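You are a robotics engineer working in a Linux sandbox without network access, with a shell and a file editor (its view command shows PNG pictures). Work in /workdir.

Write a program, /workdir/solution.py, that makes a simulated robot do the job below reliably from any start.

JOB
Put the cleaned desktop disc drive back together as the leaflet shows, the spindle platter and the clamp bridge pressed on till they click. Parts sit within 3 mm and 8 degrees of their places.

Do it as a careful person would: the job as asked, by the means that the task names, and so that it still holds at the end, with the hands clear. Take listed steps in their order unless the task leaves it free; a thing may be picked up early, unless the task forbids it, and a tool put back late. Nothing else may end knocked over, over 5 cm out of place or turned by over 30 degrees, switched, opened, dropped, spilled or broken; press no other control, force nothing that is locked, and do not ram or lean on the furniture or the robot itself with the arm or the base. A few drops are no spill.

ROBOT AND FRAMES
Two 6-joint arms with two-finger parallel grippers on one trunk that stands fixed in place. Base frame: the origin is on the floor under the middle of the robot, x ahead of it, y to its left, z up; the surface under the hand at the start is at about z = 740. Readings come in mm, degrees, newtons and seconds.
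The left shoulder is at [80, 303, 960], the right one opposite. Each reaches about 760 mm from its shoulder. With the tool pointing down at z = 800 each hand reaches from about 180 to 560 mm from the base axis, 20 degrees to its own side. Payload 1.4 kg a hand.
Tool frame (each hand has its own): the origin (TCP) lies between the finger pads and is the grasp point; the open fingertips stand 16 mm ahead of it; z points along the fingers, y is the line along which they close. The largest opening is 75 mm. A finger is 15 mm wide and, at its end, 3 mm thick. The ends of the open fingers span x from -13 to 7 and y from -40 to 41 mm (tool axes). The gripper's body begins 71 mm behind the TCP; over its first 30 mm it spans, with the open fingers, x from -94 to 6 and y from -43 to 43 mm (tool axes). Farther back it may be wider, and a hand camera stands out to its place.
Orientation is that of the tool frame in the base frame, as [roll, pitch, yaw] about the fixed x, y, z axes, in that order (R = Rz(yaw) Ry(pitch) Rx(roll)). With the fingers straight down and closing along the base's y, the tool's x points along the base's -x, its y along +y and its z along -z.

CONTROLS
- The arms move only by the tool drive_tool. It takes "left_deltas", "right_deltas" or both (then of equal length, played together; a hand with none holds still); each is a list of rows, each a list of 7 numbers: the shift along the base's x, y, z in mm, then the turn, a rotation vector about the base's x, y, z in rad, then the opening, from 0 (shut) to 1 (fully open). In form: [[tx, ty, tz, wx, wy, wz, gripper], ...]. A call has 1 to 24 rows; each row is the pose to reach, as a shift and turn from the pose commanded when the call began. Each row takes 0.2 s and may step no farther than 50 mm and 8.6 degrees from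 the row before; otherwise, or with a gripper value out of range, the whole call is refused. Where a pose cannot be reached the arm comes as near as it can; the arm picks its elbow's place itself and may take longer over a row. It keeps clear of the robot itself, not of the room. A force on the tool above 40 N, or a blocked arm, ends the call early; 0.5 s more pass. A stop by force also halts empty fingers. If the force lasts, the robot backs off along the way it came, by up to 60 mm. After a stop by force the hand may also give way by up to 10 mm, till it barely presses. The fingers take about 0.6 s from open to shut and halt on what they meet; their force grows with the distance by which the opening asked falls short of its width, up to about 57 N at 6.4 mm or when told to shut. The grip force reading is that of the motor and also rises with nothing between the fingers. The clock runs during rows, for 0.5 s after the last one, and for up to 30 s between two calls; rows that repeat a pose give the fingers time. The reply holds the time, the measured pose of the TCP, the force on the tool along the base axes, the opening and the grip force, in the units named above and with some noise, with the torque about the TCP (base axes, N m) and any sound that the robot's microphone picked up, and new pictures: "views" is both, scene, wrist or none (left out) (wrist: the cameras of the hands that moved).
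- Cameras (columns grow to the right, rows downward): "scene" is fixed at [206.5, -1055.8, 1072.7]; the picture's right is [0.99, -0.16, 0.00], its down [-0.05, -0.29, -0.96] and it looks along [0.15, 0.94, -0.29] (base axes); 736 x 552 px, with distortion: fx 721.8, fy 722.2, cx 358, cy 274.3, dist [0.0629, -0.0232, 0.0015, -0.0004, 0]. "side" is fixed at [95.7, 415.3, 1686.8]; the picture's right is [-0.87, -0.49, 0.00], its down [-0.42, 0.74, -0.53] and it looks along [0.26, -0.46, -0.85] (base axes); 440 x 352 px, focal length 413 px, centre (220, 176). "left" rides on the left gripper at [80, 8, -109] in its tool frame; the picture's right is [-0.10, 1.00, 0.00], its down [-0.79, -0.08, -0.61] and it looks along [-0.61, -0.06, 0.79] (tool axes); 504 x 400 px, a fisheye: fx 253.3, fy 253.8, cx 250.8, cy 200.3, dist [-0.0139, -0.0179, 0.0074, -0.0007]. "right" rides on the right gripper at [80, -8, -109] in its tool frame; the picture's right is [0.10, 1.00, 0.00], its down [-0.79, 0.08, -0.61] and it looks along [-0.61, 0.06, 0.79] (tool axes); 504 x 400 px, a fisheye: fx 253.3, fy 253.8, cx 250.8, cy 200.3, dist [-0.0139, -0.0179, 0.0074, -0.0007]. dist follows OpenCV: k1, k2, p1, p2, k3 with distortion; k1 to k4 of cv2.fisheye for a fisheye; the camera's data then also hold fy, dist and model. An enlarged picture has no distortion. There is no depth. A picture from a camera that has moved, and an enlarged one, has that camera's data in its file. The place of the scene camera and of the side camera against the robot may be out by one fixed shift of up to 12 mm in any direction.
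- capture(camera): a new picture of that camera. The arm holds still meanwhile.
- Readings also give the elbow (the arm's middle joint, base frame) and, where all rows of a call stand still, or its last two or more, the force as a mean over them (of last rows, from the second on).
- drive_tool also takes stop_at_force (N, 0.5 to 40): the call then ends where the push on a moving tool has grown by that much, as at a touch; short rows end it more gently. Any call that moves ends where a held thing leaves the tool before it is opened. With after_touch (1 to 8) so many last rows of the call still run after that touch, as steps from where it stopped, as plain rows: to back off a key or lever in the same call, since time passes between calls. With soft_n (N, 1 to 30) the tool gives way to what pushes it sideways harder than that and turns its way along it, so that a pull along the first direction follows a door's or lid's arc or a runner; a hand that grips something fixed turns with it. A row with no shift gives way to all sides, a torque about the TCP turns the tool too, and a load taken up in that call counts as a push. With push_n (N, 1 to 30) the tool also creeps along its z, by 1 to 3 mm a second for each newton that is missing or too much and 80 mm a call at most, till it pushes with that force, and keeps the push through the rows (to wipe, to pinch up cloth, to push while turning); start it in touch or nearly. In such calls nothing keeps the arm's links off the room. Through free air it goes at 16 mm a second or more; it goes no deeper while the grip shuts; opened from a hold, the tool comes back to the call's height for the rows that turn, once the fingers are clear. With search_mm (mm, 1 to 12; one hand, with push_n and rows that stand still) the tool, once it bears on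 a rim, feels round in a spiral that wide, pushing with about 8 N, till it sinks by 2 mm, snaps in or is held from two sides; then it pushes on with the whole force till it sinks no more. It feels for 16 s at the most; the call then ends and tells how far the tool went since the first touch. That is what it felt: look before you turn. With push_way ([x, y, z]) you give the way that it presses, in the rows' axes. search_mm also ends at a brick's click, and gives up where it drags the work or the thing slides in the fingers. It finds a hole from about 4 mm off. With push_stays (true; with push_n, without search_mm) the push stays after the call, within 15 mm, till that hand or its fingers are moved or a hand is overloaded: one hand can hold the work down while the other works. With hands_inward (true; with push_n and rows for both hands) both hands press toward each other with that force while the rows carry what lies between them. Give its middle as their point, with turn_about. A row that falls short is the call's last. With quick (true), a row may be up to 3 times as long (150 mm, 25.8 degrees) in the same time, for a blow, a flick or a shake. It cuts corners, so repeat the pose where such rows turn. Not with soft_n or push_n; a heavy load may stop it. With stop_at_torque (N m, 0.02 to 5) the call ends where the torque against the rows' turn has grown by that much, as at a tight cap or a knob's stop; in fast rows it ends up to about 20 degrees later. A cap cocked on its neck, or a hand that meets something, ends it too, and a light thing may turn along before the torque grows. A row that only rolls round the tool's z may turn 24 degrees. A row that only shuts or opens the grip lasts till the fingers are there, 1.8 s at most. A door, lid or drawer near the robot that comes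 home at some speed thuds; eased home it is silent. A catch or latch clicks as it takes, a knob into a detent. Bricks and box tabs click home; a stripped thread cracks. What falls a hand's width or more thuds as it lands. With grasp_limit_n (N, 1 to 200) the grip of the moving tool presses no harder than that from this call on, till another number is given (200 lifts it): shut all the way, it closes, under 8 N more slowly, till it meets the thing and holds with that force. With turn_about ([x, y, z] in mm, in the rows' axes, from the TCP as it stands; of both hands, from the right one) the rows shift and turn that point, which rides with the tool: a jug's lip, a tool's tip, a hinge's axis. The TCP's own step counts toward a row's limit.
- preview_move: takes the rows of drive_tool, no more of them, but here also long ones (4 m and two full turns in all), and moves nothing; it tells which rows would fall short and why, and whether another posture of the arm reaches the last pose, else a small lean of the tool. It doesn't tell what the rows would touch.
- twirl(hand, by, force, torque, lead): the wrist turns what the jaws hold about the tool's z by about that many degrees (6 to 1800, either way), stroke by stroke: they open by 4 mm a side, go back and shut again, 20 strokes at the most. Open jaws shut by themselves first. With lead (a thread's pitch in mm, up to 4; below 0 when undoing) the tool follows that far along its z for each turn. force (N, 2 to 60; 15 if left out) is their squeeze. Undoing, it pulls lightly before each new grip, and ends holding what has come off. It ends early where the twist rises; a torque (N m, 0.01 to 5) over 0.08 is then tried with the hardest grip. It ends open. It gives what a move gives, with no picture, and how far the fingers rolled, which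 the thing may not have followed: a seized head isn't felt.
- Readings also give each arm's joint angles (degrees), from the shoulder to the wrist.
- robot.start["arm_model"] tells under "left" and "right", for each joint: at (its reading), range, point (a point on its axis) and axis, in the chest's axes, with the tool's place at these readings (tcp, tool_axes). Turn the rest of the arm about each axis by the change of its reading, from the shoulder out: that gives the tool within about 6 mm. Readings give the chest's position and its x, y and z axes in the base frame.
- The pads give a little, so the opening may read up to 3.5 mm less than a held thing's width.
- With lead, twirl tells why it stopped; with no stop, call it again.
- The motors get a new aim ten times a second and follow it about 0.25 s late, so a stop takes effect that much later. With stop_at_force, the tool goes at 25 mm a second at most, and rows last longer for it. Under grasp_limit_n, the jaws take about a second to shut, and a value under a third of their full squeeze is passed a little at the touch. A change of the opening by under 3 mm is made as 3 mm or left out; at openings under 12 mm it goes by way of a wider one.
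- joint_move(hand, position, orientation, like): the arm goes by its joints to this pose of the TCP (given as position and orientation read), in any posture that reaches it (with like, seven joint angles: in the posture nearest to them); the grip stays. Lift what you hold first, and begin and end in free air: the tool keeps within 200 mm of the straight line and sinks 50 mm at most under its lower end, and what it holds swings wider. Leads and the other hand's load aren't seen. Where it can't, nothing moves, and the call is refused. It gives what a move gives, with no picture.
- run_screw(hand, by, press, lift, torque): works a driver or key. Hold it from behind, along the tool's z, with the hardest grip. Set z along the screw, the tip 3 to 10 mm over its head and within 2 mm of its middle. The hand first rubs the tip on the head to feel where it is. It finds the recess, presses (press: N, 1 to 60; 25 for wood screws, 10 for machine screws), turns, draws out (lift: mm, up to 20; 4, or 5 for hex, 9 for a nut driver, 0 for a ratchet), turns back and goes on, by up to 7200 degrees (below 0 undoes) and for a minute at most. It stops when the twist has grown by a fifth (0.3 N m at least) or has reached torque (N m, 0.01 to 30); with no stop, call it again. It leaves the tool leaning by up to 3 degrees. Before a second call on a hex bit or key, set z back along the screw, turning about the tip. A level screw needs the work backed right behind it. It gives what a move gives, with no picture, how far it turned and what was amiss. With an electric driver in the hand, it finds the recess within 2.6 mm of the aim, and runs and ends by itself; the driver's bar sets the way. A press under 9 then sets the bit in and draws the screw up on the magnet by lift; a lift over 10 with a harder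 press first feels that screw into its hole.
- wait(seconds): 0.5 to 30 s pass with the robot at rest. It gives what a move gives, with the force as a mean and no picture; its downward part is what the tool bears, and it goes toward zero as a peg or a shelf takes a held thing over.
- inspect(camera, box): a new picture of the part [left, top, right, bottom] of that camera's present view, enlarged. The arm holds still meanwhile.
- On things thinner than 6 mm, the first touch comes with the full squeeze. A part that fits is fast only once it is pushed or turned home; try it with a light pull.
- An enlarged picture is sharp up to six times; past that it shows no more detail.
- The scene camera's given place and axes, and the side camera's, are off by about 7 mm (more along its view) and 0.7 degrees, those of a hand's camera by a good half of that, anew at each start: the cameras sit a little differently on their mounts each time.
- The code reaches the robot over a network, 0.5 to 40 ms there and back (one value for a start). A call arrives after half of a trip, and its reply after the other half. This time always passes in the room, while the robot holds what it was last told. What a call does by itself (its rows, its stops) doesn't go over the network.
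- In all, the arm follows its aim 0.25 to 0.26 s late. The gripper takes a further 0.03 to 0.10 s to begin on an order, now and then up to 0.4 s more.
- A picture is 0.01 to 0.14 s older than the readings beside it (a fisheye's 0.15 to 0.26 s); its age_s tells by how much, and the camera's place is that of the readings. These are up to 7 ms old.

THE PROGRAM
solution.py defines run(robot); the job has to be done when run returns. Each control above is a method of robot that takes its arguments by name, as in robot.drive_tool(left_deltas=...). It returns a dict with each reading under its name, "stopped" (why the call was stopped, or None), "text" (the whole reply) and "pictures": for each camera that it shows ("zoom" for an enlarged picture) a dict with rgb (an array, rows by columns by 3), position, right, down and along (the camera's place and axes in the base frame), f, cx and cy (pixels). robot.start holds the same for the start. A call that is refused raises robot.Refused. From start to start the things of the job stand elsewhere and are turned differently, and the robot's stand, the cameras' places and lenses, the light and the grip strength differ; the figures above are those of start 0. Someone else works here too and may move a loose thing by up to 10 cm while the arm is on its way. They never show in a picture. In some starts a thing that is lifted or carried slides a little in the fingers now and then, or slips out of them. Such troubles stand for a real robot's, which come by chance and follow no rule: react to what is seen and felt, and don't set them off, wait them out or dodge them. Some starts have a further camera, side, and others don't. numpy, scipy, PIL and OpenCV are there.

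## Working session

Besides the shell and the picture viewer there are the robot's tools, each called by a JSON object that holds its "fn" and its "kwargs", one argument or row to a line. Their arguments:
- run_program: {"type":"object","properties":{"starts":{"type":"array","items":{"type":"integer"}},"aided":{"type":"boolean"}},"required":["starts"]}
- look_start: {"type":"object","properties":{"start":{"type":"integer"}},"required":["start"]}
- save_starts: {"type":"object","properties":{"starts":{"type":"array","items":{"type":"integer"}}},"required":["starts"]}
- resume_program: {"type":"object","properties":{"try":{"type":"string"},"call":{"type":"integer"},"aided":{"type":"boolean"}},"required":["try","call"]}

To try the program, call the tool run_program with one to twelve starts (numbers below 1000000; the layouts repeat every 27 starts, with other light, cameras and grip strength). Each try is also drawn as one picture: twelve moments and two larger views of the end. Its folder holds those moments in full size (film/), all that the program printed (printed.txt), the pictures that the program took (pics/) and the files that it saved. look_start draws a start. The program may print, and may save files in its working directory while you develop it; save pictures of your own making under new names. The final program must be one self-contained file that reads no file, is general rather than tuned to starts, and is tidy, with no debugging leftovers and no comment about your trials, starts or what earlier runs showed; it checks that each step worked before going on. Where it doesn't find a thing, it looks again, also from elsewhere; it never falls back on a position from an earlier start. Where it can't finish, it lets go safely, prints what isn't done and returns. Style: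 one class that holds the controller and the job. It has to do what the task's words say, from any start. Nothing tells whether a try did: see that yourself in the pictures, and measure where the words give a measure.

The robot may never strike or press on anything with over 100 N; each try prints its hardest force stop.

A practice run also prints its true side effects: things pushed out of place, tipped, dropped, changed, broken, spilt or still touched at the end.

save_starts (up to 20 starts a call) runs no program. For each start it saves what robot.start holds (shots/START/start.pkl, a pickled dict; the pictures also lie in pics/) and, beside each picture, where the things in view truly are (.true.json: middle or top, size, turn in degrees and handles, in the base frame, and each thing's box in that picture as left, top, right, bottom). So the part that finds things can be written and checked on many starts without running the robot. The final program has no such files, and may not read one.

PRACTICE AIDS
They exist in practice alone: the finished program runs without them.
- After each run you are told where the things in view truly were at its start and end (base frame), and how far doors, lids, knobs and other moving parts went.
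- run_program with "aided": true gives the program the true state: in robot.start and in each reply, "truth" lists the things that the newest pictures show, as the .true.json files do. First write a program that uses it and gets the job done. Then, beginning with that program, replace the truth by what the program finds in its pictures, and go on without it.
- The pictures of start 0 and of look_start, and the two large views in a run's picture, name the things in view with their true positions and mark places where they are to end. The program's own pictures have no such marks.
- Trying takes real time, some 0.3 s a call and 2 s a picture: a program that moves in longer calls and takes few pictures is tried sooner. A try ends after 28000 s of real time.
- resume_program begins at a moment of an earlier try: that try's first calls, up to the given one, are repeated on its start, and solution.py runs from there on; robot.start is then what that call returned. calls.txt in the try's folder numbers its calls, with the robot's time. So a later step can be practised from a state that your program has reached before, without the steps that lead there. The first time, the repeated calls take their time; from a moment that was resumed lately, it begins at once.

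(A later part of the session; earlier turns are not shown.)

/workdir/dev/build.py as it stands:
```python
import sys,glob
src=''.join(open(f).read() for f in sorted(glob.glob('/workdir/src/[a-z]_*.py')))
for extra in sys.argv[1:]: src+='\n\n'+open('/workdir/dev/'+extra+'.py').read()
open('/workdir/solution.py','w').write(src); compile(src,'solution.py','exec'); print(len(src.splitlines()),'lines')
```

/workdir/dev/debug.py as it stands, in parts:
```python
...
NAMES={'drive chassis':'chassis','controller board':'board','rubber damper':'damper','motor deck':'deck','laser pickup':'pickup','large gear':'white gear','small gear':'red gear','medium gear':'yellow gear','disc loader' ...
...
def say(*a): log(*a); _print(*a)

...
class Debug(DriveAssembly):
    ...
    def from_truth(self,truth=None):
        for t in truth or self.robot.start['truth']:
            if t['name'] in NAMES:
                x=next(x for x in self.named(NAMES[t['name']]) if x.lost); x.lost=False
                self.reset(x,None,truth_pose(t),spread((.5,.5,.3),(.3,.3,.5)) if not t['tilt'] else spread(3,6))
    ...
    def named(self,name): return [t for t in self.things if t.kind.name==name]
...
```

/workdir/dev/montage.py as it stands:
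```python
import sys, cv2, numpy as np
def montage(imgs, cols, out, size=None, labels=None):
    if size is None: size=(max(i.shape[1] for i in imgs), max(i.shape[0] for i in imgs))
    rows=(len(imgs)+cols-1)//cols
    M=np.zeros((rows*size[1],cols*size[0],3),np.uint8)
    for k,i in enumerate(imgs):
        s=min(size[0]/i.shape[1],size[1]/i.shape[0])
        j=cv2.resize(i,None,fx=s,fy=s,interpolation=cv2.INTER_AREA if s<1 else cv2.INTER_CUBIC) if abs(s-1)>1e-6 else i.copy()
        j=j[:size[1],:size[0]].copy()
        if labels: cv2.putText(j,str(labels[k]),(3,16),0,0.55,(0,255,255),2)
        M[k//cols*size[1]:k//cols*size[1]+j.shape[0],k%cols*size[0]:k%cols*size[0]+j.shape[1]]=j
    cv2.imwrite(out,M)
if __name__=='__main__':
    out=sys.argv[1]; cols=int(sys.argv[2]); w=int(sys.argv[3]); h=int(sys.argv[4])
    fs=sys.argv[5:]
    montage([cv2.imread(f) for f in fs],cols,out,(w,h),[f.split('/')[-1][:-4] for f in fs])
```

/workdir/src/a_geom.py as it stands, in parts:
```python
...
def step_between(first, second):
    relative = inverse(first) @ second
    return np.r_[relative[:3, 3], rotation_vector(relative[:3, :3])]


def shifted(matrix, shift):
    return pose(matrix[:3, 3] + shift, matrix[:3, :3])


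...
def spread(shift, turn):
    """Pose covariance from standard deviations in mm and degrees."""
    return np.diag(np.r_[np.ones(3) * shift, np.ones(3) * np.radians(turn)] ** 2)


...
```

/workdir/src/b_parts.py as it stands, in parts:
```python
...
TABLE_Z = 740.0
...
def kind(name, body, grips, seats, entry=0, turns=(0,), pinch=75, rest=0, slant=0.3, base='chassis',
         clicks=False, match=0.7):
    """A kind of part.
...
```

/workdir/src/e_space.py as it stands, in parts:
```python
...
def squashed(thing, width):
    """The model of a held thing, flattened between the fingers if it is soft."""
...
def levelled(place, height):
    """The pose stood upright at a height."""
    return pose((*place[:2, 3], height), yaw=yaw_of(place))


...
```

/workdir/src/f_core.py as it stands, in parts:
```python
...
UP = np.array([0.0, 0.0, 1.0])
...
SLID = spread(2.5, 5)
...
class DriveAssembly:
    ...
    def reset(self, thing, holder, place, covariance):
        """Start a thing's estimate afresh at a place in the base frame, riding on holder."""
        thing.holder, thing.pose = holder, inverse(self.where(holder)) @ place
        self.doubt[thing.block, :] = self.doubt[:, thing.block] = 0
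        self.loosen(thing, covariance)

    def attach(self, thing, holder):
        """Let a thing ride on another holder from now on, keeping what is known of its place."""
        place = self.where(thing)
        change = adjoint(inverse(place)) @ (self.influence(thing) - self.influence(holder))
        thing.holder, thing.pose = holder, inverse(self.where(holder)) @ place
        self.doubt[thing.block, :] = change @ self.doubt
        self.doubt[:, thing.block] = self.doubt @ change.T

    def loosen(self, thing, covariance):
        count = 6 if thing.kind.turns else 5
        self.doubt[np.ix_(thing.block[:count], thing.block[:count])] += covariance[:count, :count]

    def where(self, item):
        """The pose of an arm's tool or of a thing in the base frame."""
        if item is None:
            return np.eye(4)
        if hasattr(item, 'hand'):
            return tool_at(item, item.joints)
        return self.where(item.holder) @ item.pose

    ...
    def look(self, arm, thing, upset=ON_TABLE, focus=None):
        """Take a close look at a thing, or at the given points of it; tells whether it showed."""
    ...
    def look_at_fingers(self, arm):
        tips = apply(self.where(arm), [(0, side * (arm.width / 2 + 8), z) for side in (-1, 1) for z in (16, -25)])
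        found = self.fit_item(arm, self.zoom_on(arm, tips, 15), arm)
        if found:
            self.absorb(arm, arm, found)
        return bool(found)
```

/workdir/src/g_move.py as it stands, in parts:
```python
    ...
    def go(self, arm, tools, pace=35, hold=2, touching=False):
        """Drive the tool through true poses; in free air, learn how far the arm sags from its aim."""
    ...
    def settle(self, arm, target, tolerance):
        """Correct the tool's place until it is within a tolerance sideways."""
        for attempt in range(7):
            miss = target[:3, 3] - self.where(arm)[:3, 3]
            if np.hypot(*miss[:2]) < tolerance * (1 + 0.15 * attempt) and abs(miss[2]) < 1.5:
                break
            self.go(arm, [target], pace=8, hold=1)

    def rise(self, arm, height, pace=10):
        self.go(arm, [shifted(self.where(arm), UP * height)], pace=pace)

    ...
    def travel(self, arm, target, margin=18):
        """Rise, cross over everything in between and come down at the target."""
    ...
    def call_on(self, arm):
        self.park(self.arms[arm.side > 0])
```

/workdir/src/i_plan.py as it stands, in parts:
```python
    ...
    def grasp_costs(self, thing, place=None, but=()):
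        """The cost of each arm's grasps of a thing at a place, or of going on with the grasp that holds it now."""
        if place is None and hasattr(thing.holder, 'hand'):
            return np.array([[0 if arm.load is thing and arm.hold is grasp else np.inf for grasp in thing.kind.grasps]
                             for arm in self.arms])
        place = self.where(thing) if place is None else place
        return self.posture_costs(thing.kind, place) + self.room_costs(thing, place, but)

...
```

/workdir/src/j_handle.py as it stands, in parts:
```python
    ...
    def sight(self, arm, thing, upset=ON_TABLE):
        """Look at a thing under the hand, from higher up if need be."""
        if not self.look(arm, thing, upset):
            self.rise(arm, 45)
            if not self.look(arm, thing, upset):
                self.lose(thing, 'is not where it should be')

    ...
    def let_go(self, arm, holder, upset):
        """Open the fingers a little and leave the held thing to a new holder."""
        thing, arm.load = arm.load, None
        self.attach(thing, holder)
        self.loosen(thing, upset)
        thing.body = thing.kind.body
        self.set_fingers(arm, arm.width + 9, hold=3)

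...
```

```bash
cd /workdir && for s in 21 25 26 12; do echo "--- $s"; grep -n -E "^==|picked|   !|Setback|seated" runs/024_start$s/log.txt | grep -A40 "== damper" | head -32 | cut -c1-190; done
```

```text
--- 21
129:== damper R-10 w13 SEAT [0.8] t=132 real 220 call 150
133:  picked w 11.4 F 3.8 [ 0.2 -0.   0.3] [-0.1 -0.  -0.1]
231:f170 Setback: the damper does not go in.
232:== damper R-10 w13 >(308,-88,0) [2.6] t=248 real 382 call 277
236:== damper R-10 w13 SEAT [0.8] t=258 real 393 call 285
239:   ! stopped in row 3 (right hand): the held thing left the tool; the commanded pose is now the measured one []
242:f176 Setback: the damper was not gripped well.
243:== damper R-10 w13 SEAT [0.8] t=273 real 408 call 299
247:  picked w 11.6 F 4.1 [ 1.5 -0.5  0.7] [0.1 0.1 0.1]
268:  seated damper [ -0.    0.    0.6   0.1   0.  -23.7]
269:== damper L-10 w13 SEAT [1.1] t=302 real 446 call 328
273:  picked w 11.6 F 3.8 [ 0.5 -0.1 -1.5] [ 0.3 -0.4 -0.1]
294:  seated damper [  -0.5    0.2   -0.3   -0.4    0.3 -119.9]
295:== damper R20 w13 SEAT [1.0] t=344 real 493 call 363
298:   ! stopped in row 1 (right hand): the held thing left the tool; the commanded pose is now the measured one []
301:f216 Setback: the damper was not gripped well.
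302:== damper R20 w13 SEAT [1.1] t=370 real 517 call 381
306:  picked w 11.4 F 4.9 [0.9 0.1 1.1] [ 0.  -0.1  0. ]
381:  seated damper [-1.9 -0.2  1.2  0.1  0.4 -0.5]
382:== damper R20 w13 SEAT [1.2] t=436 real 611 call 463
385:   ! stopped in row 2 (right hand): the held thing left the tool; the commanded pose is now the measured one []
388:f277 Setback: the damper was not gripped well.
389:== damper R20 w13 SEAT [1.2] t=451 real 622 call 476
393:  picked w 11.2 F 3.6 [0.9 0.3 1. ] [ 0.6 -0.6  0.2]
414:  seated damper [  0.1  -0.2   0.4   0.1  -0.2 -11.8]
415:== yellow gear R10 w13 SEAT [0.2] t=475 real 655 call 504
420:f299 Setback: the yellow gear was not gripped well.
421:== yellow gear R10 w13 SEAT [0.2] t=492 real 670 call 518
426:f303 Setback: the yellow gear was not gripped well.
427:== yellow gear R10 w13 SEAT [0.2] t=508 real 683 call 532
431:  picked w 11.6 F 57.2 [ 0.2  0.2 -0.2] [0.1 0.2 0.1]
452:  seated yellow gear [  0.3   0.1   0.2   0.   -0.3 -35.8]
--- 25
131:== damper R20 w13 SEAT [1.7] t=128 real 216 call 153
135:  picked w 11.4 F 3.6 [ 0.2 -0.1  1.6] [ 0.1 -0.1  0.1]
156:  seated damper [ 0.3 -0.7  0.8  0.4 -0.  95.6]
157:== damper R20 w13 SEAT [1.6] t=156 real 251 call 181
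161:  picked w 11.4 F 2.2 [1.4 1.8 2.2] [ 0.7 -0.1 -0.1]
182:  seated damper [ 0.   0.1  0.3  0.3 -0.1 35.7]
183:== damper R0 w13 SEAT [0.3] t=183 real 287 call 209
186:   ! stopped in row 4 (right hand): the held thing left the tool; the commanded pose is now the measured one []
189:f143 Setback: the damper was not gripped well.
190:== damper R0 w13 SEAT [0.3] t=200 real 304 call 224
194:  picked w 11.4 F 5.0 [ 1.4  0.7 -1.2] [-0.1  0.  -0.2]
292:f212 Setback: the damper does not go in.
293:== damper R0 w13 >(416,0,0) [2.3] t=309 real 471 call 348
297:== damper R0 w13 SEAT [0.3] t=320 real 483 call 356
300:   ! stopped in row 4 (right hand): the held thing left the tool; the commanded pose is now the measured one []
302:  picked w 11.4 F 3.1 [1.  0.5 0.5] [ 0.4  0.3 -0.1]
394:f280 Setback: the damper does not go in.
395:== damper R0 w13 >(416,0,0) [2.3] t=407 real 615 call 459
399:== damper R0 w13 SEAT [0.3] t=419 real 626 call 467
402:   ! stopped in row 4 (right hand): the held thing left the tool; the commanded pose is now the measured one []
404:  picked w 11.0 F 3.5 [-0.7 -0.6  3.1] [  5.  -10.3  -0.4]
412:f291 Setback: the damper has slipped out of the fingers.
459:== damper R0 w13 SEAT [0.3] t=482 real 717 call 550
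463:  picked w 11.4 F 3.6 [ 2.4 -0.3  2.3] [ 0.9 -0.4  0. ]
549:f400 Setback: the damper does not go in.
550:== damper R0 w13 >(398,0,0) [2.3] t=588 real 870 call 668
554:== damper R0 w13 SEAT [0.3] t=599 real 883 call 676
557:   ! stopped in row 1 (right hand): the held thing left the tool; the commanded pose is now the measured one []
560:f406 Setback: the damper was not gripped well.
561:== damper R0 w13 SEAT [0.3] t=617 real 897 call 693
565:  picked w 11.4 F 3.2 [-0.6 -0.  -0.6] [ 0.4  0.1 -0.1]
657:f472 Setback: the damper does not go in.
--- 26
120:== damper R-10 w13 SEAT [0.4] t=124 real 208 call 139
124:  picked w 11.6 F 2.9 [ 0.1 -0.2 -0.2] [ 0.3 -0.2 -0.4]
145:  seated damper [ 0.1  0.4  0.8  0.  -0.  -0.4]
146:== damper R-10 w13 SEAT [0.5] t=156 real 247 call 169
151:f114 Setback: the damper was not gripped well.
152:== damper R-10 w13 SEAT [0.5] t=176 real 264 call 184
156:  picked w 11.1 F 4.2 [ 0.1 -0.1 -0. ] [0.6 0.1 0. ]
177:  seated damper [   0.3   -0.9    1.1   -0.2    0.1 -155.2]
178:== damper R0 w13 SEAT [0.3] t=202 real 301 call 213
182:  picked w 11.3 F 3.5 [0.1 0.4 1. ] [0.2 0.2 0.2]
211:  seated damper [  -0.1    0.4    0.8    0.1   -0.  -119.2]
212:== damper L0 w13 SEAT [0.5] t=240 real 353 call 253
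216:  picked w 11.3 F 3.6 [-0.5 -0.6  0.2] [-0.8  1.3 -0.2]
308:f222 Setback: the damper does not go in.
309:== damper L0 w13 >(380,66,0) [2.3] t=349 real 519 call 366
313:== damper L0 w13 SEAT [0.1] t=360 real 531 call 374
318:f228 Setback: the damper was not gripped well.
319:== damper L0 w13 SEAT [0.1] t=376 real 547 call 387
323:  picked w 11.6 F 2.7 [-0.3 -0.3  1.9] [-6.6  9.2  0.1]
339:   ! None ['left hand out of reach, approached as far as the arm can: row 2 (row 2: joint 4 at its end (1 is at the shoulder); short by 6.0 mm and 2.0 degrees)']
340:f243 Setback: the left arm was stopped (out of reach).
341:== damper L0 w13 >(380,66,0) [2.3] t=401 real 581 call 413
345:== damper L0 w13 SEAT [0.1] t=413 real 598 call 421
349:  picked w 11.6 F 3.3 [0.4 0.3 3.1] [-5.3  9.8  0.2]
453:f317 Setback: the damper does not go in.
454:== damper L0 w13 >(398,88,0) [2.3] t=514 real 750 call 534
459:f320 Setback: the damper is not where it should be.
613:== damper L0 w13 SEAT [0.0] t=636 real 969 call 737
616:f475 Setback: the damper is not where it should be.
720:== damper L0 w13 SEAT [0.0] t=721 real 1118 call 872
723:f580 Setback: the damper is not where it should be.
827:== damper L0 w13 SEAT [0.0] t=804 real 1265 call 1007
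--- 12
124:== damper R10 w13 SEAT [1.3] t=120 real 205 call 142
128:  picked w 11.4 F 3.8 [ 1.2 -0.4  1.4] [ 0. -0. -0.]
136:   ! None ["right hand out of reach, approached as far as the arm can: row 1 (row 1: the arm can't take that pose from this posture; short by 4.0 mm and 1.0 degrees)"]
137:f105 Setback: the right arm was stopped (out of reach).
138:== damper R10 w13 >(434,-220,0) [2.4] t=143 real 230 call 161
142:== damper R10 w13 SEAT [1.3] t=153 real 243 call 169
147:f111 Setback: the damper was not gripped well.
148:== damper R10 w13 SEAT [1.3] t=172 real 259 call 183
151:f113 Setback: the damper has slipped out of the fingers.
173:== damper R10 w13 SEAT [1.3] t=193 real 299 call 218
176:   ! stopped in row 1 (right hand): the held thing left the tool; the commanded pose is now the measured one []
179:f138 Setback: the damper was not gripped well.
180:== damper R10 w13 SEAT [1.3] t=216 real 316 call 234
183:   ! stopped in row 1 (right hand): the held thing left the tool; the commanded pose is now the measured one []
185:  picked w 11.2 F 3.5 [0.1 0.2 1.6] [ 1.3  0.3 -0.6]
289:f210 Setback: the damper does not go in.
290:== damper R10 w13 >(398,-198,0) [2.6] t=319 real 482 call 351
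294:== damper R10 w13 SEAT [1.3] t=330 real 493 call 359
297:   ! stopped in row 2 (right hand): the held thing left the tool; the commanded pose is now the measured one []
300:f216 Setback: the damper was not gripped well.
301:== damper R10 w13 SEAT [1.3] t=347 real 508 call 373
305:  picked w 11.2 F 4.1 [-1.3  0.4 -0.4] [ 0.3  0.4 -0. ]
334:  seated damper [   0.6    0.2   -0.     0.     0.  -167.6]
335:== damper R-10 w13 SEAT [0.7] t=378 real 551 call 409
338:   ! stopped in row 1 (right hand): the held thing left the tool; the commanded pose is now the measured one []
340:  picked w 11.4 F 3.1 [-1.7  0.6  3.5] [-4.8 -8.3  1.5]
404:   ! stopped in row 2 (right hand): the force on the tool passed its limit at 45 N (the readings are from after the stop); the commanded pose is now the measured one []
405:f291 Setback: the right arm was stopped (stopped in row 2 (right hand): the force on the tool passed its limit at 45 N (the readings are from after the stop); the commanded pose is now t
406:== damper R-10 w13 >(434,-220,0) [2.5] t=482 real 700 call 523
408:   ! None ['right hand out of reach, approached as far as the arm can: row 11 (row 11: joint 4 at its end (1 is at the shoulder); short by 3.0 mm and 1.0 degrees)']
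410:   ! None ['right hand out of reach, approached as far as the arm can: row 4 (row 4: joint 4 at its end (1 is at the shoulder); short by 8.0 mm and 0.0 degrees)']
411:f292 Setback: the right arm was stopped (out of reach).
```

```bash
cd /workdir && cat > dev/x10.py <<'E'
def run(robot):
    j=Debug(robot); j.from_truth(); j.bare[:]=True
    for arm in j.arms: j.look_at_fingers(arm)
    def shut(arm,opening,limit,hold):
        arm.opening=opening
        j.reply=robot.drive_tool(**{arm.hand+'_deltas':[[0,0,0,0,0,0,opening/75]]*hold},grasp_limit_n=limit)
        arm.width=j.reply[arm.hand+'_grip_width']
        return 'w%.1f F%.1f%s'%(arm.width,j.reply[arm.hand+'_grasp_force'],' LEFT' if j.reply['stopped'] else '')
    ds=sorted(j.named('damper'),key=lambda t:j.grasp_costs(t).min())[:2]
    gs=sorted([t for t in j.things if 'gear' in t.kind.name],key=lambda t:j.grasp_costs(t).min())[:1]
    plan=[(ds[i%2],lim,dz) for i,(lim,dz) in enumerate([(l,z) for z in (0,-1.5) for l in (3,5,7.5,12,20)])]+[(gs[0],l,0) for l in (7.5,15,25,200)]
    for th,lim,dz in plan:
      try:
        c=j.grasp_costs(th); a,g=np.unravel_index(c.argmin(),c.shape); arm=j.arms[a]; grasp=th.kind.grasps[g]; j.call_on(arm)
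        target=lambda h: shifted(j.where(th)@grasp.tool,UP*(h+dz))
        clear,arm.opening=th.kind.body.high[2]-grasp.level+4,grasp.opening
        j.travel(arm,target(clear+20)); j.sight(arm,th,SLID); j.go(arm,[target(clear+1)],pace=10); j.look(arm,th)
        j.settle(arm,target(clear),1.5); j.go(arm,[target(.5)],pace=5,hold=1); j.settle(arm,target(0),2)
        j.look(arm,th); before=step_between(j.where(th)@grasp.tool,j.where(arm))
        at=j.where(arm); j.attach(th,arm); j.loosen(th,grasp.upset)
        t0=j.reply['t']; s1=shut(arm,0,lim,1); t1=j.reply['t']; s2=shut(arm,0,lim,3)
        arm.load,th.body=th,squashed(th,arm.width)
        j.rise(arm,20,pace=6); w=arm.width; ok=j.look(arm,th,SLID)
        tr=[t for t in robot.capture(camera=arm.hand)['truth'] if NAMES.get(t['name'])==th.kind.name]
        tr=min(tr,key=lambda t:np.linalg.norm(np.array(t['centre'])-j.where(arm)[:3,3]))
        say('f%d'%Debug.count,th.kind.name[:6],arm.hand[0],grasp.tilt,'lim',lim,'dz',dz,before[:3],s1,'%.1fs'%(t1-t0),s2,'w%.1f'%w,ok,'z',tr['centre'][2],'tilt',tr['tilt'])
        j.go(arm,[shifted(at,UP*1)],pace=5,touching=True); j.let_go(arm,None,SLID); shut(arm,grasp.opening,200,3)
        j.rise(arm,clear+20); j.reset(th,None,levelled(j.where(th),TABLE_Z),spread((2,2,.3),(.3,.3,0)))
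      except Setback as e:
        say('SETBACK',e); 
        if th.lost: return
E
python3 dev/build.py debug x10
```

```text
1891 lines
```

{"fn": "run_program", "kwargs": {
  "starts": [21,25],
  "aided": true
}}

```text
start 21: the program ran to its end; ended at 55 s after 53 calls; force stops 0; side effects: none; picture: runs/025_start21/film.png
truly, at the start (base frame, mm): drive chassis middle [454.0, -10.0, 762.0], turned 94.0 degrees; controller board middle [550.0, -380.0, 753.0], turned -126.0 degrees; rubber damper middle [464.0, -364.0, 744.0], turned 13.0 degrees; rubber damper middle [313.0, -369.0, 744.0], turned 78.0 degrees; rubber damper middle [573.0, -79.0, 744.0], turned -46.0 degrees; rubber damper middle [618.0, -262.0, 744.0], turned -11.0 degrees; motor deck middle [416.0, -259.0, 754.0], turned -36.0 degrees; laser pickup middle [467.0, -439.0, 745.0], turned -93.0 degrees; large gear middle [549.0, -157.0, 747.0], turned 77.0 degrees; small gear middle [560.0, -480.0, 747.0], turned 136.0 degrees; medium gear middle [314.0, -46.0, 747.0], turned 176.0 degrees; disc loader middle [546.0, 171.0, 756.0], turned -83.0 degrees; clamp disc middle [619.0, -100.0, 746.0], turned -21.0 degrees; spindle platter middle [409.0, -450.0, 745.0], turned 133.0 degrees; clamp bridge middle [471.0, 293.0, 753.0], turned -7.0 degrees; antistatic pad middle [471.0, 293.0, 744.0], turned -97.0 degrees
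truly, at the end (base frame, mm): drive chassis middle [454.0, -10.0, 762.0], turned 94.0 degrees; controller board middle [550.0, -380.0, 753.0], turned -126.0 degrees; rubber damper middle [508.0, -426.0, 744.0], turned -7.0 degrees; rubber damper middle [309.0, -369.0, 744.0], turned 80.0 degrees; rubber damper middle [573.0, -79.0, 744.0], turned -46.0 degrees; rubber damper middle [618.0, -262.0, 744.0], turned -11.0 degrees; motor deck middle [416.0, -259.0, 754.0], turned -36.0 degrees; laser pickup middle [467.0, -439.0, 745.0], turned -93.0 degrees; large gear middle [549.0, -157.0, 747.0], turned 77.0 degrees; small gear middle [560.0, -480.0, 747.0], turned 136.0 degrees; medium gear middle [314.0, -46.0, 747.0], turned 176.0 degrees; disc loader middle [546.0, 171.0, 756.0], turned -83.0 degrees; clamp disc middle [619.0, -100.0, 746.0], turned -21.0 degrees; spindle platter middle [409.0, -450.0, 745.0], turned 133.0 degrees; clamp bridge middle [471.0, 293.0, 753.0], turned -7.0 degrees; antistatic pad middle [550.0, -380.0, 744.0], turned -126.0 degrees
f6 damper r 0 lim 3 dz 0 [ 0.6 -0.5 -0.1] w12.1 F2.3 1.3s w12.1 F2.2 w12.1 True z 766.0 tilt 1
f10 damper r 0 lim 5 dz 0 [-0.2  0.6 -1.1] w10.4 F8.9 1.4s w10.4 F8.7 w11.2 True z 767.0 tilt 1
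f14 damper r 0 lim 7.5 dz 0 [-0.5 -0.6 -0.3] w11.1 F5.7 1.5s w11.1 F5.2 w11.1 True z 766.0 tilt 1
SETBACK the damper is not where it should be

start 25: the program ran to its end; ended at 256 s after 232 calls; force stops 0; side effects: none; picture: runs/025_start25/film.png
truly, at the start (base frame, mm): drive chassis middle [515.0, -62.0, 762.0], turned 23.0 degrees; controller board middle [516.0, -409.0, 753.0], turned -91.0 degrees; rubber damper middle [375.0, -143.0, 744.0], turned 121.0 degrees; rubber damper middle [284.0, -30.0, 744.0], turned 19.0 degrees; rubber damper middle [416.0, -380.0, 744.0], turned -159.0 degrees; rubber damper middle [479.0, -355.0, 744.0], turned 35.0 degrees; motor deck middle [492.0, -267.0, 758.0], turned -94.0 degrees; laser pickup middle [509.0, -536.0, 745.0], turned -48.0 degrees; large gear middle [325.0, -345.0, 747.0], turned 115.0 degrees; small gear middle [352.0, -85.0, 747.0], turned 127.0 degrees; medium gear middle [358.0, -33.0, 747.0], turned -119.0 degrees; disc loader middle [473.0, 135.0, 756.0], turned -90.0 degrees; clamp disc middle [331.0, 27.0, 746.0], turned -112.0 degrees; spindle platter middle [318.0, -409.0, 745.0], turned -116.0 degrees; clamp bridge middle [560.0, 284.0, 753.0], turned -34.0 degrees; antistatic pad middle [477.0, 135.0, 747.0], turned -90.0 degrees
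truly, at the end (base frame, mm): drive chassis middle [515.0, -62.0, 762.0], turned 23.0 degrees; controller board middle [516.0, -409.0, 753.0], turned -91.0 degrees; rubber damper middle [375.0, -143.0, 744.0], turned 121.0 degrees; rubber damper middle [281.0, -31.0, 744.0], turned 15.0 degrees; rubber damper middle [416.0, -380.0, 744.0], turned -159.0 degrees; rubber damper middle [473.0, -350.0, 744.0], turned 30.0 degrees; motor deck middle [492.0, -267.0, 758.0], turned -94.0 degrees; laser pickup middle [509.0, -536.0, 745.0], turned -48.0 degrees; large gear middle [325.0, -345.0, 747.0], turned 115.0 degrees; small gear middle [347.0, -88.0, 747.0], turned 125.0 degrees; medium gear middle [358.0, -33.0, 747.0], turned -119.0 degrees; disc loader middle [473.0, 135.0, 756.0], turned -90.0 degrees; clamp disc middle [331.0, 27.0, 746.0], turned -112.0 degrees; spindle platter middle [318.0, -409.0, 745.0], turned -116.0 degrees; clamp bridge middle [560.0, 284.0, 753.0], turned -34.0 degrees; antistatic pad middle [477.0, 135.0, 747.0], turned -90.0 degrees
truly, parts that move: flat return box lid flap turns from 90 (shut) to 0 (open) degrees: 0 at the start, 0 to 0 on the way, 0 at the end
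f6 damper r 0 lim 3 dz 0 [-0.1  1.2 -0.5] w7.2 F32.7 1.6s w8.4 F26.2 w8.4 True z 762.0 tilt 3
f10 damper r 0 lim 5 dz 0 [ 1.4 -1.   0.5] w10.3 F8.5 1.6s w10.3 F8.3 w10.3 True z 767.0 tilt 1
f14 damper r 10 lim 7.5 dz 0 [1.2 0.6 0.8] w11.0 F4.7 1.6s w11.0 F4.5 w11.0 True z 765.0 tilt 0
f18 damper r 10 lim 12 dz 0 [-0.3 -0.6 -0.2] w9.5 F11.7 1.6s w9.5 F11.8 w9.5 True z 768.0 tilt 1
f22 damper r 10 lim 20 dz 0 [-0.6  0.9  0.2] w8.7 F18.4 1.3s w8.7 F18.6 w8.7 True z 764.0 tilt 2
f26 damper r 10 lim 3 dz -1.5 [ 0.7 -1.   1. ] w10.6 F5.8 1.6s w10.6 F5.5 w10.6 True z 766.0 tilt 0
f30 damper r 10 lim 5 dz -1.5 [-0.2  0.5  0.9] w11.4 F3.6 1.4s w11.4 F3.7 w11.4 False z 764.0 tilt 0
f34 damper r 10 lim 7.5 dz -1.5 [1.3 1.7 1.1] w9.9 F11.0 1.4s w9.9 F11.1 w9.9 True z 764.0 tilt 1
f38 damper r 10 lim 12 dz -1.5 [-0.2  0.4  1.7] w9.1 F16.1 1.3s w9.1 F16.1 w9.1 True z 763.0 tilt 0
f42 damper r 10 lim 20 dz -1.5 [ 1.2 -0.5  1.3] w7.6 F31.1 1.7s w8.0 F31.2 w8.0 True z 764.0 tilt 0
f46 red ge r 10 lim 7.5 dz 0 [-0.7  0.1 -0.1] w12.5 F6.6 1.9s w12.5 F7.1 w12.5 True z 767.0 tilt 0
f50 red ge r 10 lim 15 dz 0 [ 0.4  0.1 -1.1] w12.2 F15.4 1.4s w12.2 F14.9 w12.2 True z 769.0 tilt 0
f54 red ge r 10 lim 25 dz 0 [1.4 0.1 0.3] w12.2 F21.8 1.6s w12.2 F22.4 w12.2 True z 769.0 tilt 0
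f58 red ge r 10 lim 200 dz 0 [ 1.6 -0.1  1.3] w11.8 F56.8 1.1s w11.8 F56.7 w11.8 True z 765.0 tilt 2
```

```bash
cd /workdir && sed -n 100,137p runs/024_start12/log.txt | cut -c1-200; echo; sed -n 335,412p runs/024_start12/log.txt | grep -v chassis | grep -v board | cut -c1-170
```

```text
   f082 r chassis m=0.93 n=627 s=0.7 [-0.  -0.  -0.1] [0.  0.1 0.1]
  bear 4 [-1.1, -0.5, -2.2] [-0.  -1.8 -0.1]
   f083 r chassis m=0.93 n=675 s=1.0 [-1.  -1.2  1.2] [0.  0.4 0.3]
== board R28 w26 SEAT [3.5] t=94 real 173 call 114
   f084 r board m=0.96 n=463 s=0.6 [-0.4 -0.5  0.1] [-0.3  0.   0.2]
   f085 r board m=0.94 n=453 s=1.1 [ 0.8  0.2 -0.4] [ 0.  -0.1 -0.1]
   f086 r board m=0.93 n=381 s=0.7 [-0.8  0.2  0.3] [ 0.1  0.3 -0. ]
  picked w 24.8 F 56.4 [ 0.   1.  -0.6] [ 0.1  0.2 -0.1]
   f087 r board m=0.86 n=414 s=1.5 [-0.1  0.1  0. ] [0.1 0.3 0.3]
   f088 r chassis m=0.94 n=932 s=0.6 [0.2 1.  0.6] [ 0.   0.  -0.2]
   f089 r board m=0.87 n=413 s=0.7 [ 0.  -0.   0.1] [ 0.   0.  -0.1]
   f090 r chassis m=0.93 n=890 s=1.3 [ 0.5  0.4 -0.6] [-0.  -0.1 -0.1]
  offset [ 0.9  0.3  9.5 -0.4 -0.5 -0.2] [-0.2, 0.1, -0.1]
   f091 r board m=0.87 n=411 s=0.9 [ 0.  -0.1  0.1] [-0.2  0.1  0.1]
   f092 r chassis m=0.94 n=841 s=0.5 [0.1 0.1 0.1] [-0.1  0.  -0.1]
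  offset [-0.4  0.6  1.6  0.   0.1 -0.1] [0.7, -0.8, 0.1]
  bear 3.5 [1.3, 0.6, 3.4] [ 0.1 -1.1 -0.4]
  bear 1 [1.1, 0.4, 0.7] [ 0.  -0.9  0.5]
   f093 r board m=0.89 n=413 s=0.7 [ 0.  -0.2  0.2] [-0.2 -0.   0.1]
   f094 r chassis m=0.93 n=804 s=1.2 [-0.3 -0.3 -0.1] [-0.   0.   0.1]
  offset [ 0.5 -0.1  0.2 -0.1 -0.1 -0.1] [1.1, 0.4, 0.7]
   f095 r chassis m=0.93 n=876 s=0.6 [-0.   0.1  0.5] [ 0.  0. -0.]
   f096 r board m=0.94 n=419 s=0.3 [-0.2 -0.2  0.1] [-0.3  0.1  0.1]
  seated board [ 0.3 -0.3  0.3 -0.4 -0.   0. ]
== damper R10 w13 SEAT [1.3] t=120 real 205 call 142
   f097 r damper m=0.97 n=167 s=0.8 [ 1.3 -1.3 -0.1] [-0.3  0.3 -0. ]
   f098 r damper m=0.96 n=188 s=0.4 [ 0.  -0.2 -0.5] [-0.1  0.2  0. ]
   f099 r damper m=0.91 n=145 s=1.5 [ 1.1 -0.4  0.7] [-0.1  0.2 -0.7]
  picked w 11.4 F 3.8 [ 1.2 -0.4  1.4] [ 0. -0. -0.]
   f100 r damper m=0.62 n=158 s=16.2 [ 1.2 -0.1 -0. ] [ -1.5 -14.9  -0. ]
   f101 r chassis m=0.89 n=492 s=1.4 [1.4 1.5 0.4] [-0.3  0.2 -0.1]
   f102 r board m=0.99 n=300 s=2.4 [0.3 0.  1.1] [ 0.3 -1.  -0.1]
   f103 r damper m=0.59 n=152 s=1.3 [ 0.8 -0.1 -1.3] [ 0.1 -0.5 -1.9]
   f104 r chassis m=0.85 n=272 s=0.8 [0.3 0.4 0.6] [-0.2 -0.3 -0. ]
   f105 r board m=0.94 n=268 s=1.6 [ 0.4 -0.   0.6] [ 0.5 -0.3 -0. ]
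  offset [  22.1  -13.1   16.3    0.4    0.1 -167.1] [-2.3, -1.6, -0.4]
   ! None ["right hand out of reach, approached as far as the arm can: row 1 (row 1: the arm can't take that pose from this posture; short by 4.0 mm and 1.0 degrees)"]
f105 Setback: the right arm was stopped (out of reach).

== damper R-10 w13 SEAT [0.7] t=378 real 551 call 409
   f241 r damper m=0.95 n=168 s=1.0 [-2.1 -0.2  0.2] [0.1 0.1 0. ]
   f242 r damper m=0.93 n=191 s=0.4 [-0.3  0.1  0.1] [ 0.1  0.1 -0. ]
   ! stopped in row 1 (right hand): the held thing left the tool; the commanded pose is now the measured one []
   f243 r damper m=0.59 n=201 s=9.8 [-3.8  0.6  3.1] [-4.1 -8.6  8.2]
  picked w 11.4 F 3.1 [-1.7  0.6  3.5] [-4.8 -8.3  1.5]
   f244 r damper m=0.62 n=176 s=2.3 [-0.4 -0.2  1.8] [-0.8  0.7 -2. ]
   f247 r damper m=0.55 n=177 s=5.4 [-0.9  0.2  6.1] [-1.6 -3.9 -1.9]
  offset [  -1.     1.    30.7   -4.8   -1.6 -106.3] [-0.8, -0.8, 2.5]
   f250 r damper m=0.54 n=211 s=8.0 [-1.2  0.1  8.1] [-1.1  1.8 -7.9] REJECT
  offset [   1.2    1.4   22.3    0.6    0.2 -106.3] [-2.0, -0.1, 3.6]
   f253 r damper m=0.51 n=204 s=7.6 [-1.   0.1  5.7] [-0.8  1.2 -9.4] REJECT
  offset [   1.2    1.5   22.6    0.7   -0.1 -106.1] [-0.9, -0.8, 2.3]
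   f256 r damper m=0.51 n=202 s=6.6 [-0.7 -0.   7.2] [-1.7 -1.  -6.5] REJECT
  offset [   1.2    1.6   21.5    0.9   -0.3 -106.3] [-1.9, -2.0, 5.1]
   f259 r damper m=0.54 n=202 s=7.3 [-0.7 -0.1  7.4] [-1.7 -0.3 -7.5] REJECT
  offset [   1.4    1.7   21.8    0.6    0.3 -106.3] [0.7, -0.4, 3.2]
   f262 r damper m=0.55 n=201 s=7.7 [-0.6 -0.2  6.3] [-2.1 -0.  -8.3] REJECT
  offset [   1.5    1.8   20.9    0.7    0.2 -106.3] [-1.0, -2.0, 5.5]
   f265 r damper m=0.58 n=197 s=7.1 [-0.5 -0.3  6.5] [-2.8 -0.9 -6.8]
  offset [   1.5    2.2   27.    -2.1    1.1 -107.2] [-0.6, -2.5, 2.8]
   f268 r damper m=0.64 n=174 s=6.0 [ 0.7 -0.7  1.2] [-3.2 -4.5  3.4]
  offset [   0.5    2.1   20.1   -4.9    0.3 -106.9] [-0.9, -4.9, 9.8]
   f271 r damper m=0.62 n=168 s=1.7 [ 0.1 -0.1 -1.5] [-1.7  0.3  0.7]
  offset [   0.5    1.5   21.5   -3.4    0.1 -107.2] [-2.9, -8.9, 9.7]
   f274 r damper m=0.66 n=166 s=1.1 [ 0.1  0.  -1.7] [-0.5  0.1  0.6]
  offset [   0.3    2.4   23.3   -2.     0.7 -107. ] [-8.1, -7.2, 21.2]
   f277 r damper m=0.64 n=164 s=1.9 [ 0.1 -0.1 -3. ] [-1.3 -0.1  0.1]
  offset [   0.4    2.4   23.7   -1.9    0.9 -107.1] [-6.7, -8.1, 19.1]
   f280 r damper m=0.64 n=153 s=3.1 [ 0.2 -0.1 -4.4] [-1.6 -0.1 -2. ]
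  offset [   0.6    2.2   23.3   -1.6    1.6 -107.2] [-8.2, -7.7, 26.8]
   f283 r damper m=0.64 n=158 s=2.1 [ 0.3 -0.1 -3.7] [-1.1 -0.2  0.3]
  offset [   0.5    2.4   25.9   -0.2    1.5 -107.2] [-4.5, -6.6, 23.7]
   f286 r damper m=0.62 n=155 s=3.1 [ 0.3 -0.1 -5.2] [-1.6  0.1 -0.9]
  offset [   0.8    2.    22.4   -1.7    2.2 -107.3] [-6.2, -8.4, 31.7]
   f289 r damper m=0.61 n=166 s=5.5 [ 0.3 -0.3 -2.9] [-2.6 -0.   6.8]
  offset [   0.2    1.9   21.8   -2.7    3.6 -106.7] [-3.6, -6.2, 27.5]
   ! stopped in row 2 (right hand): the force on the tool passed its limit at 45 N (the readings are from after the stop); the commanded pose is now the measured one []
f291 Setback: the right arm was stopped (stopped in row 2 (right hand): the force on the tool passed its limit at 45 N (the readings are from after the stop); the command
== damper R-10 w13 >(434,-220,0) [2.5] t=482 real 700 call 523
   f292 r damper m=0.53 n=186 s=13.2 [ 2.3 -1.7  4.7] [-4.7 -9.4  3.8] REJECT
   ! None ['right hand out of reach, approached as far as the arm can: row 11 (row 11: joint 4 at its end (1 is at the shoulder); short by 3.0 mm and 1.0 degrees)']
  bear 1 [9.1, -3.6, 19.6] [-1.6  0.6 -0.4]
   ! None ['right hand out of reach, approached as far as the arm can: row 4 (row 4: joint 4 at its end (1 is at the shoulder); short by 8.0 mm and 0.0 degrees)']
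f292 Setback: the right arm was stopped (out of reach).
   ! stopped in row 2 (right hand): the force on the tool passed its limit at 40 N (the readings are from after the stop); the commanded pose is now the measured one []
```

```bash
cd /workdir && cat dev/m.sh; export OMP_NUM_THREADS=1; python3 dev/montage.py view/a.png 4 400 400 runs/024_start12/f099* runs/024_start12/f100* runs/024_start12/f243* runs/024_start12/f111* runs/024_start21/f108* runs/024_start21/f111* runs/024_start21/f114* runs/024_start21/f298* && echo ok
```

```text
#!/bin/bash
# m.sh run cols size n1 n2 ...
d=$(ls -d /workdir/runs/$1_start* 2>/dev/null | head -1); [ -d /workdir/runs/$1 ] && d=/workdir/runs/$1; c=$2; s=$3; shift 3; fs=""
for n in "$@"; do fs="$fs $(ls $d/f$(printf %03d $n)_*.jpg)"; done
python3 /workdir/dev/montage.py /workdir/view/a.png $c $s $s $fs
ok
```

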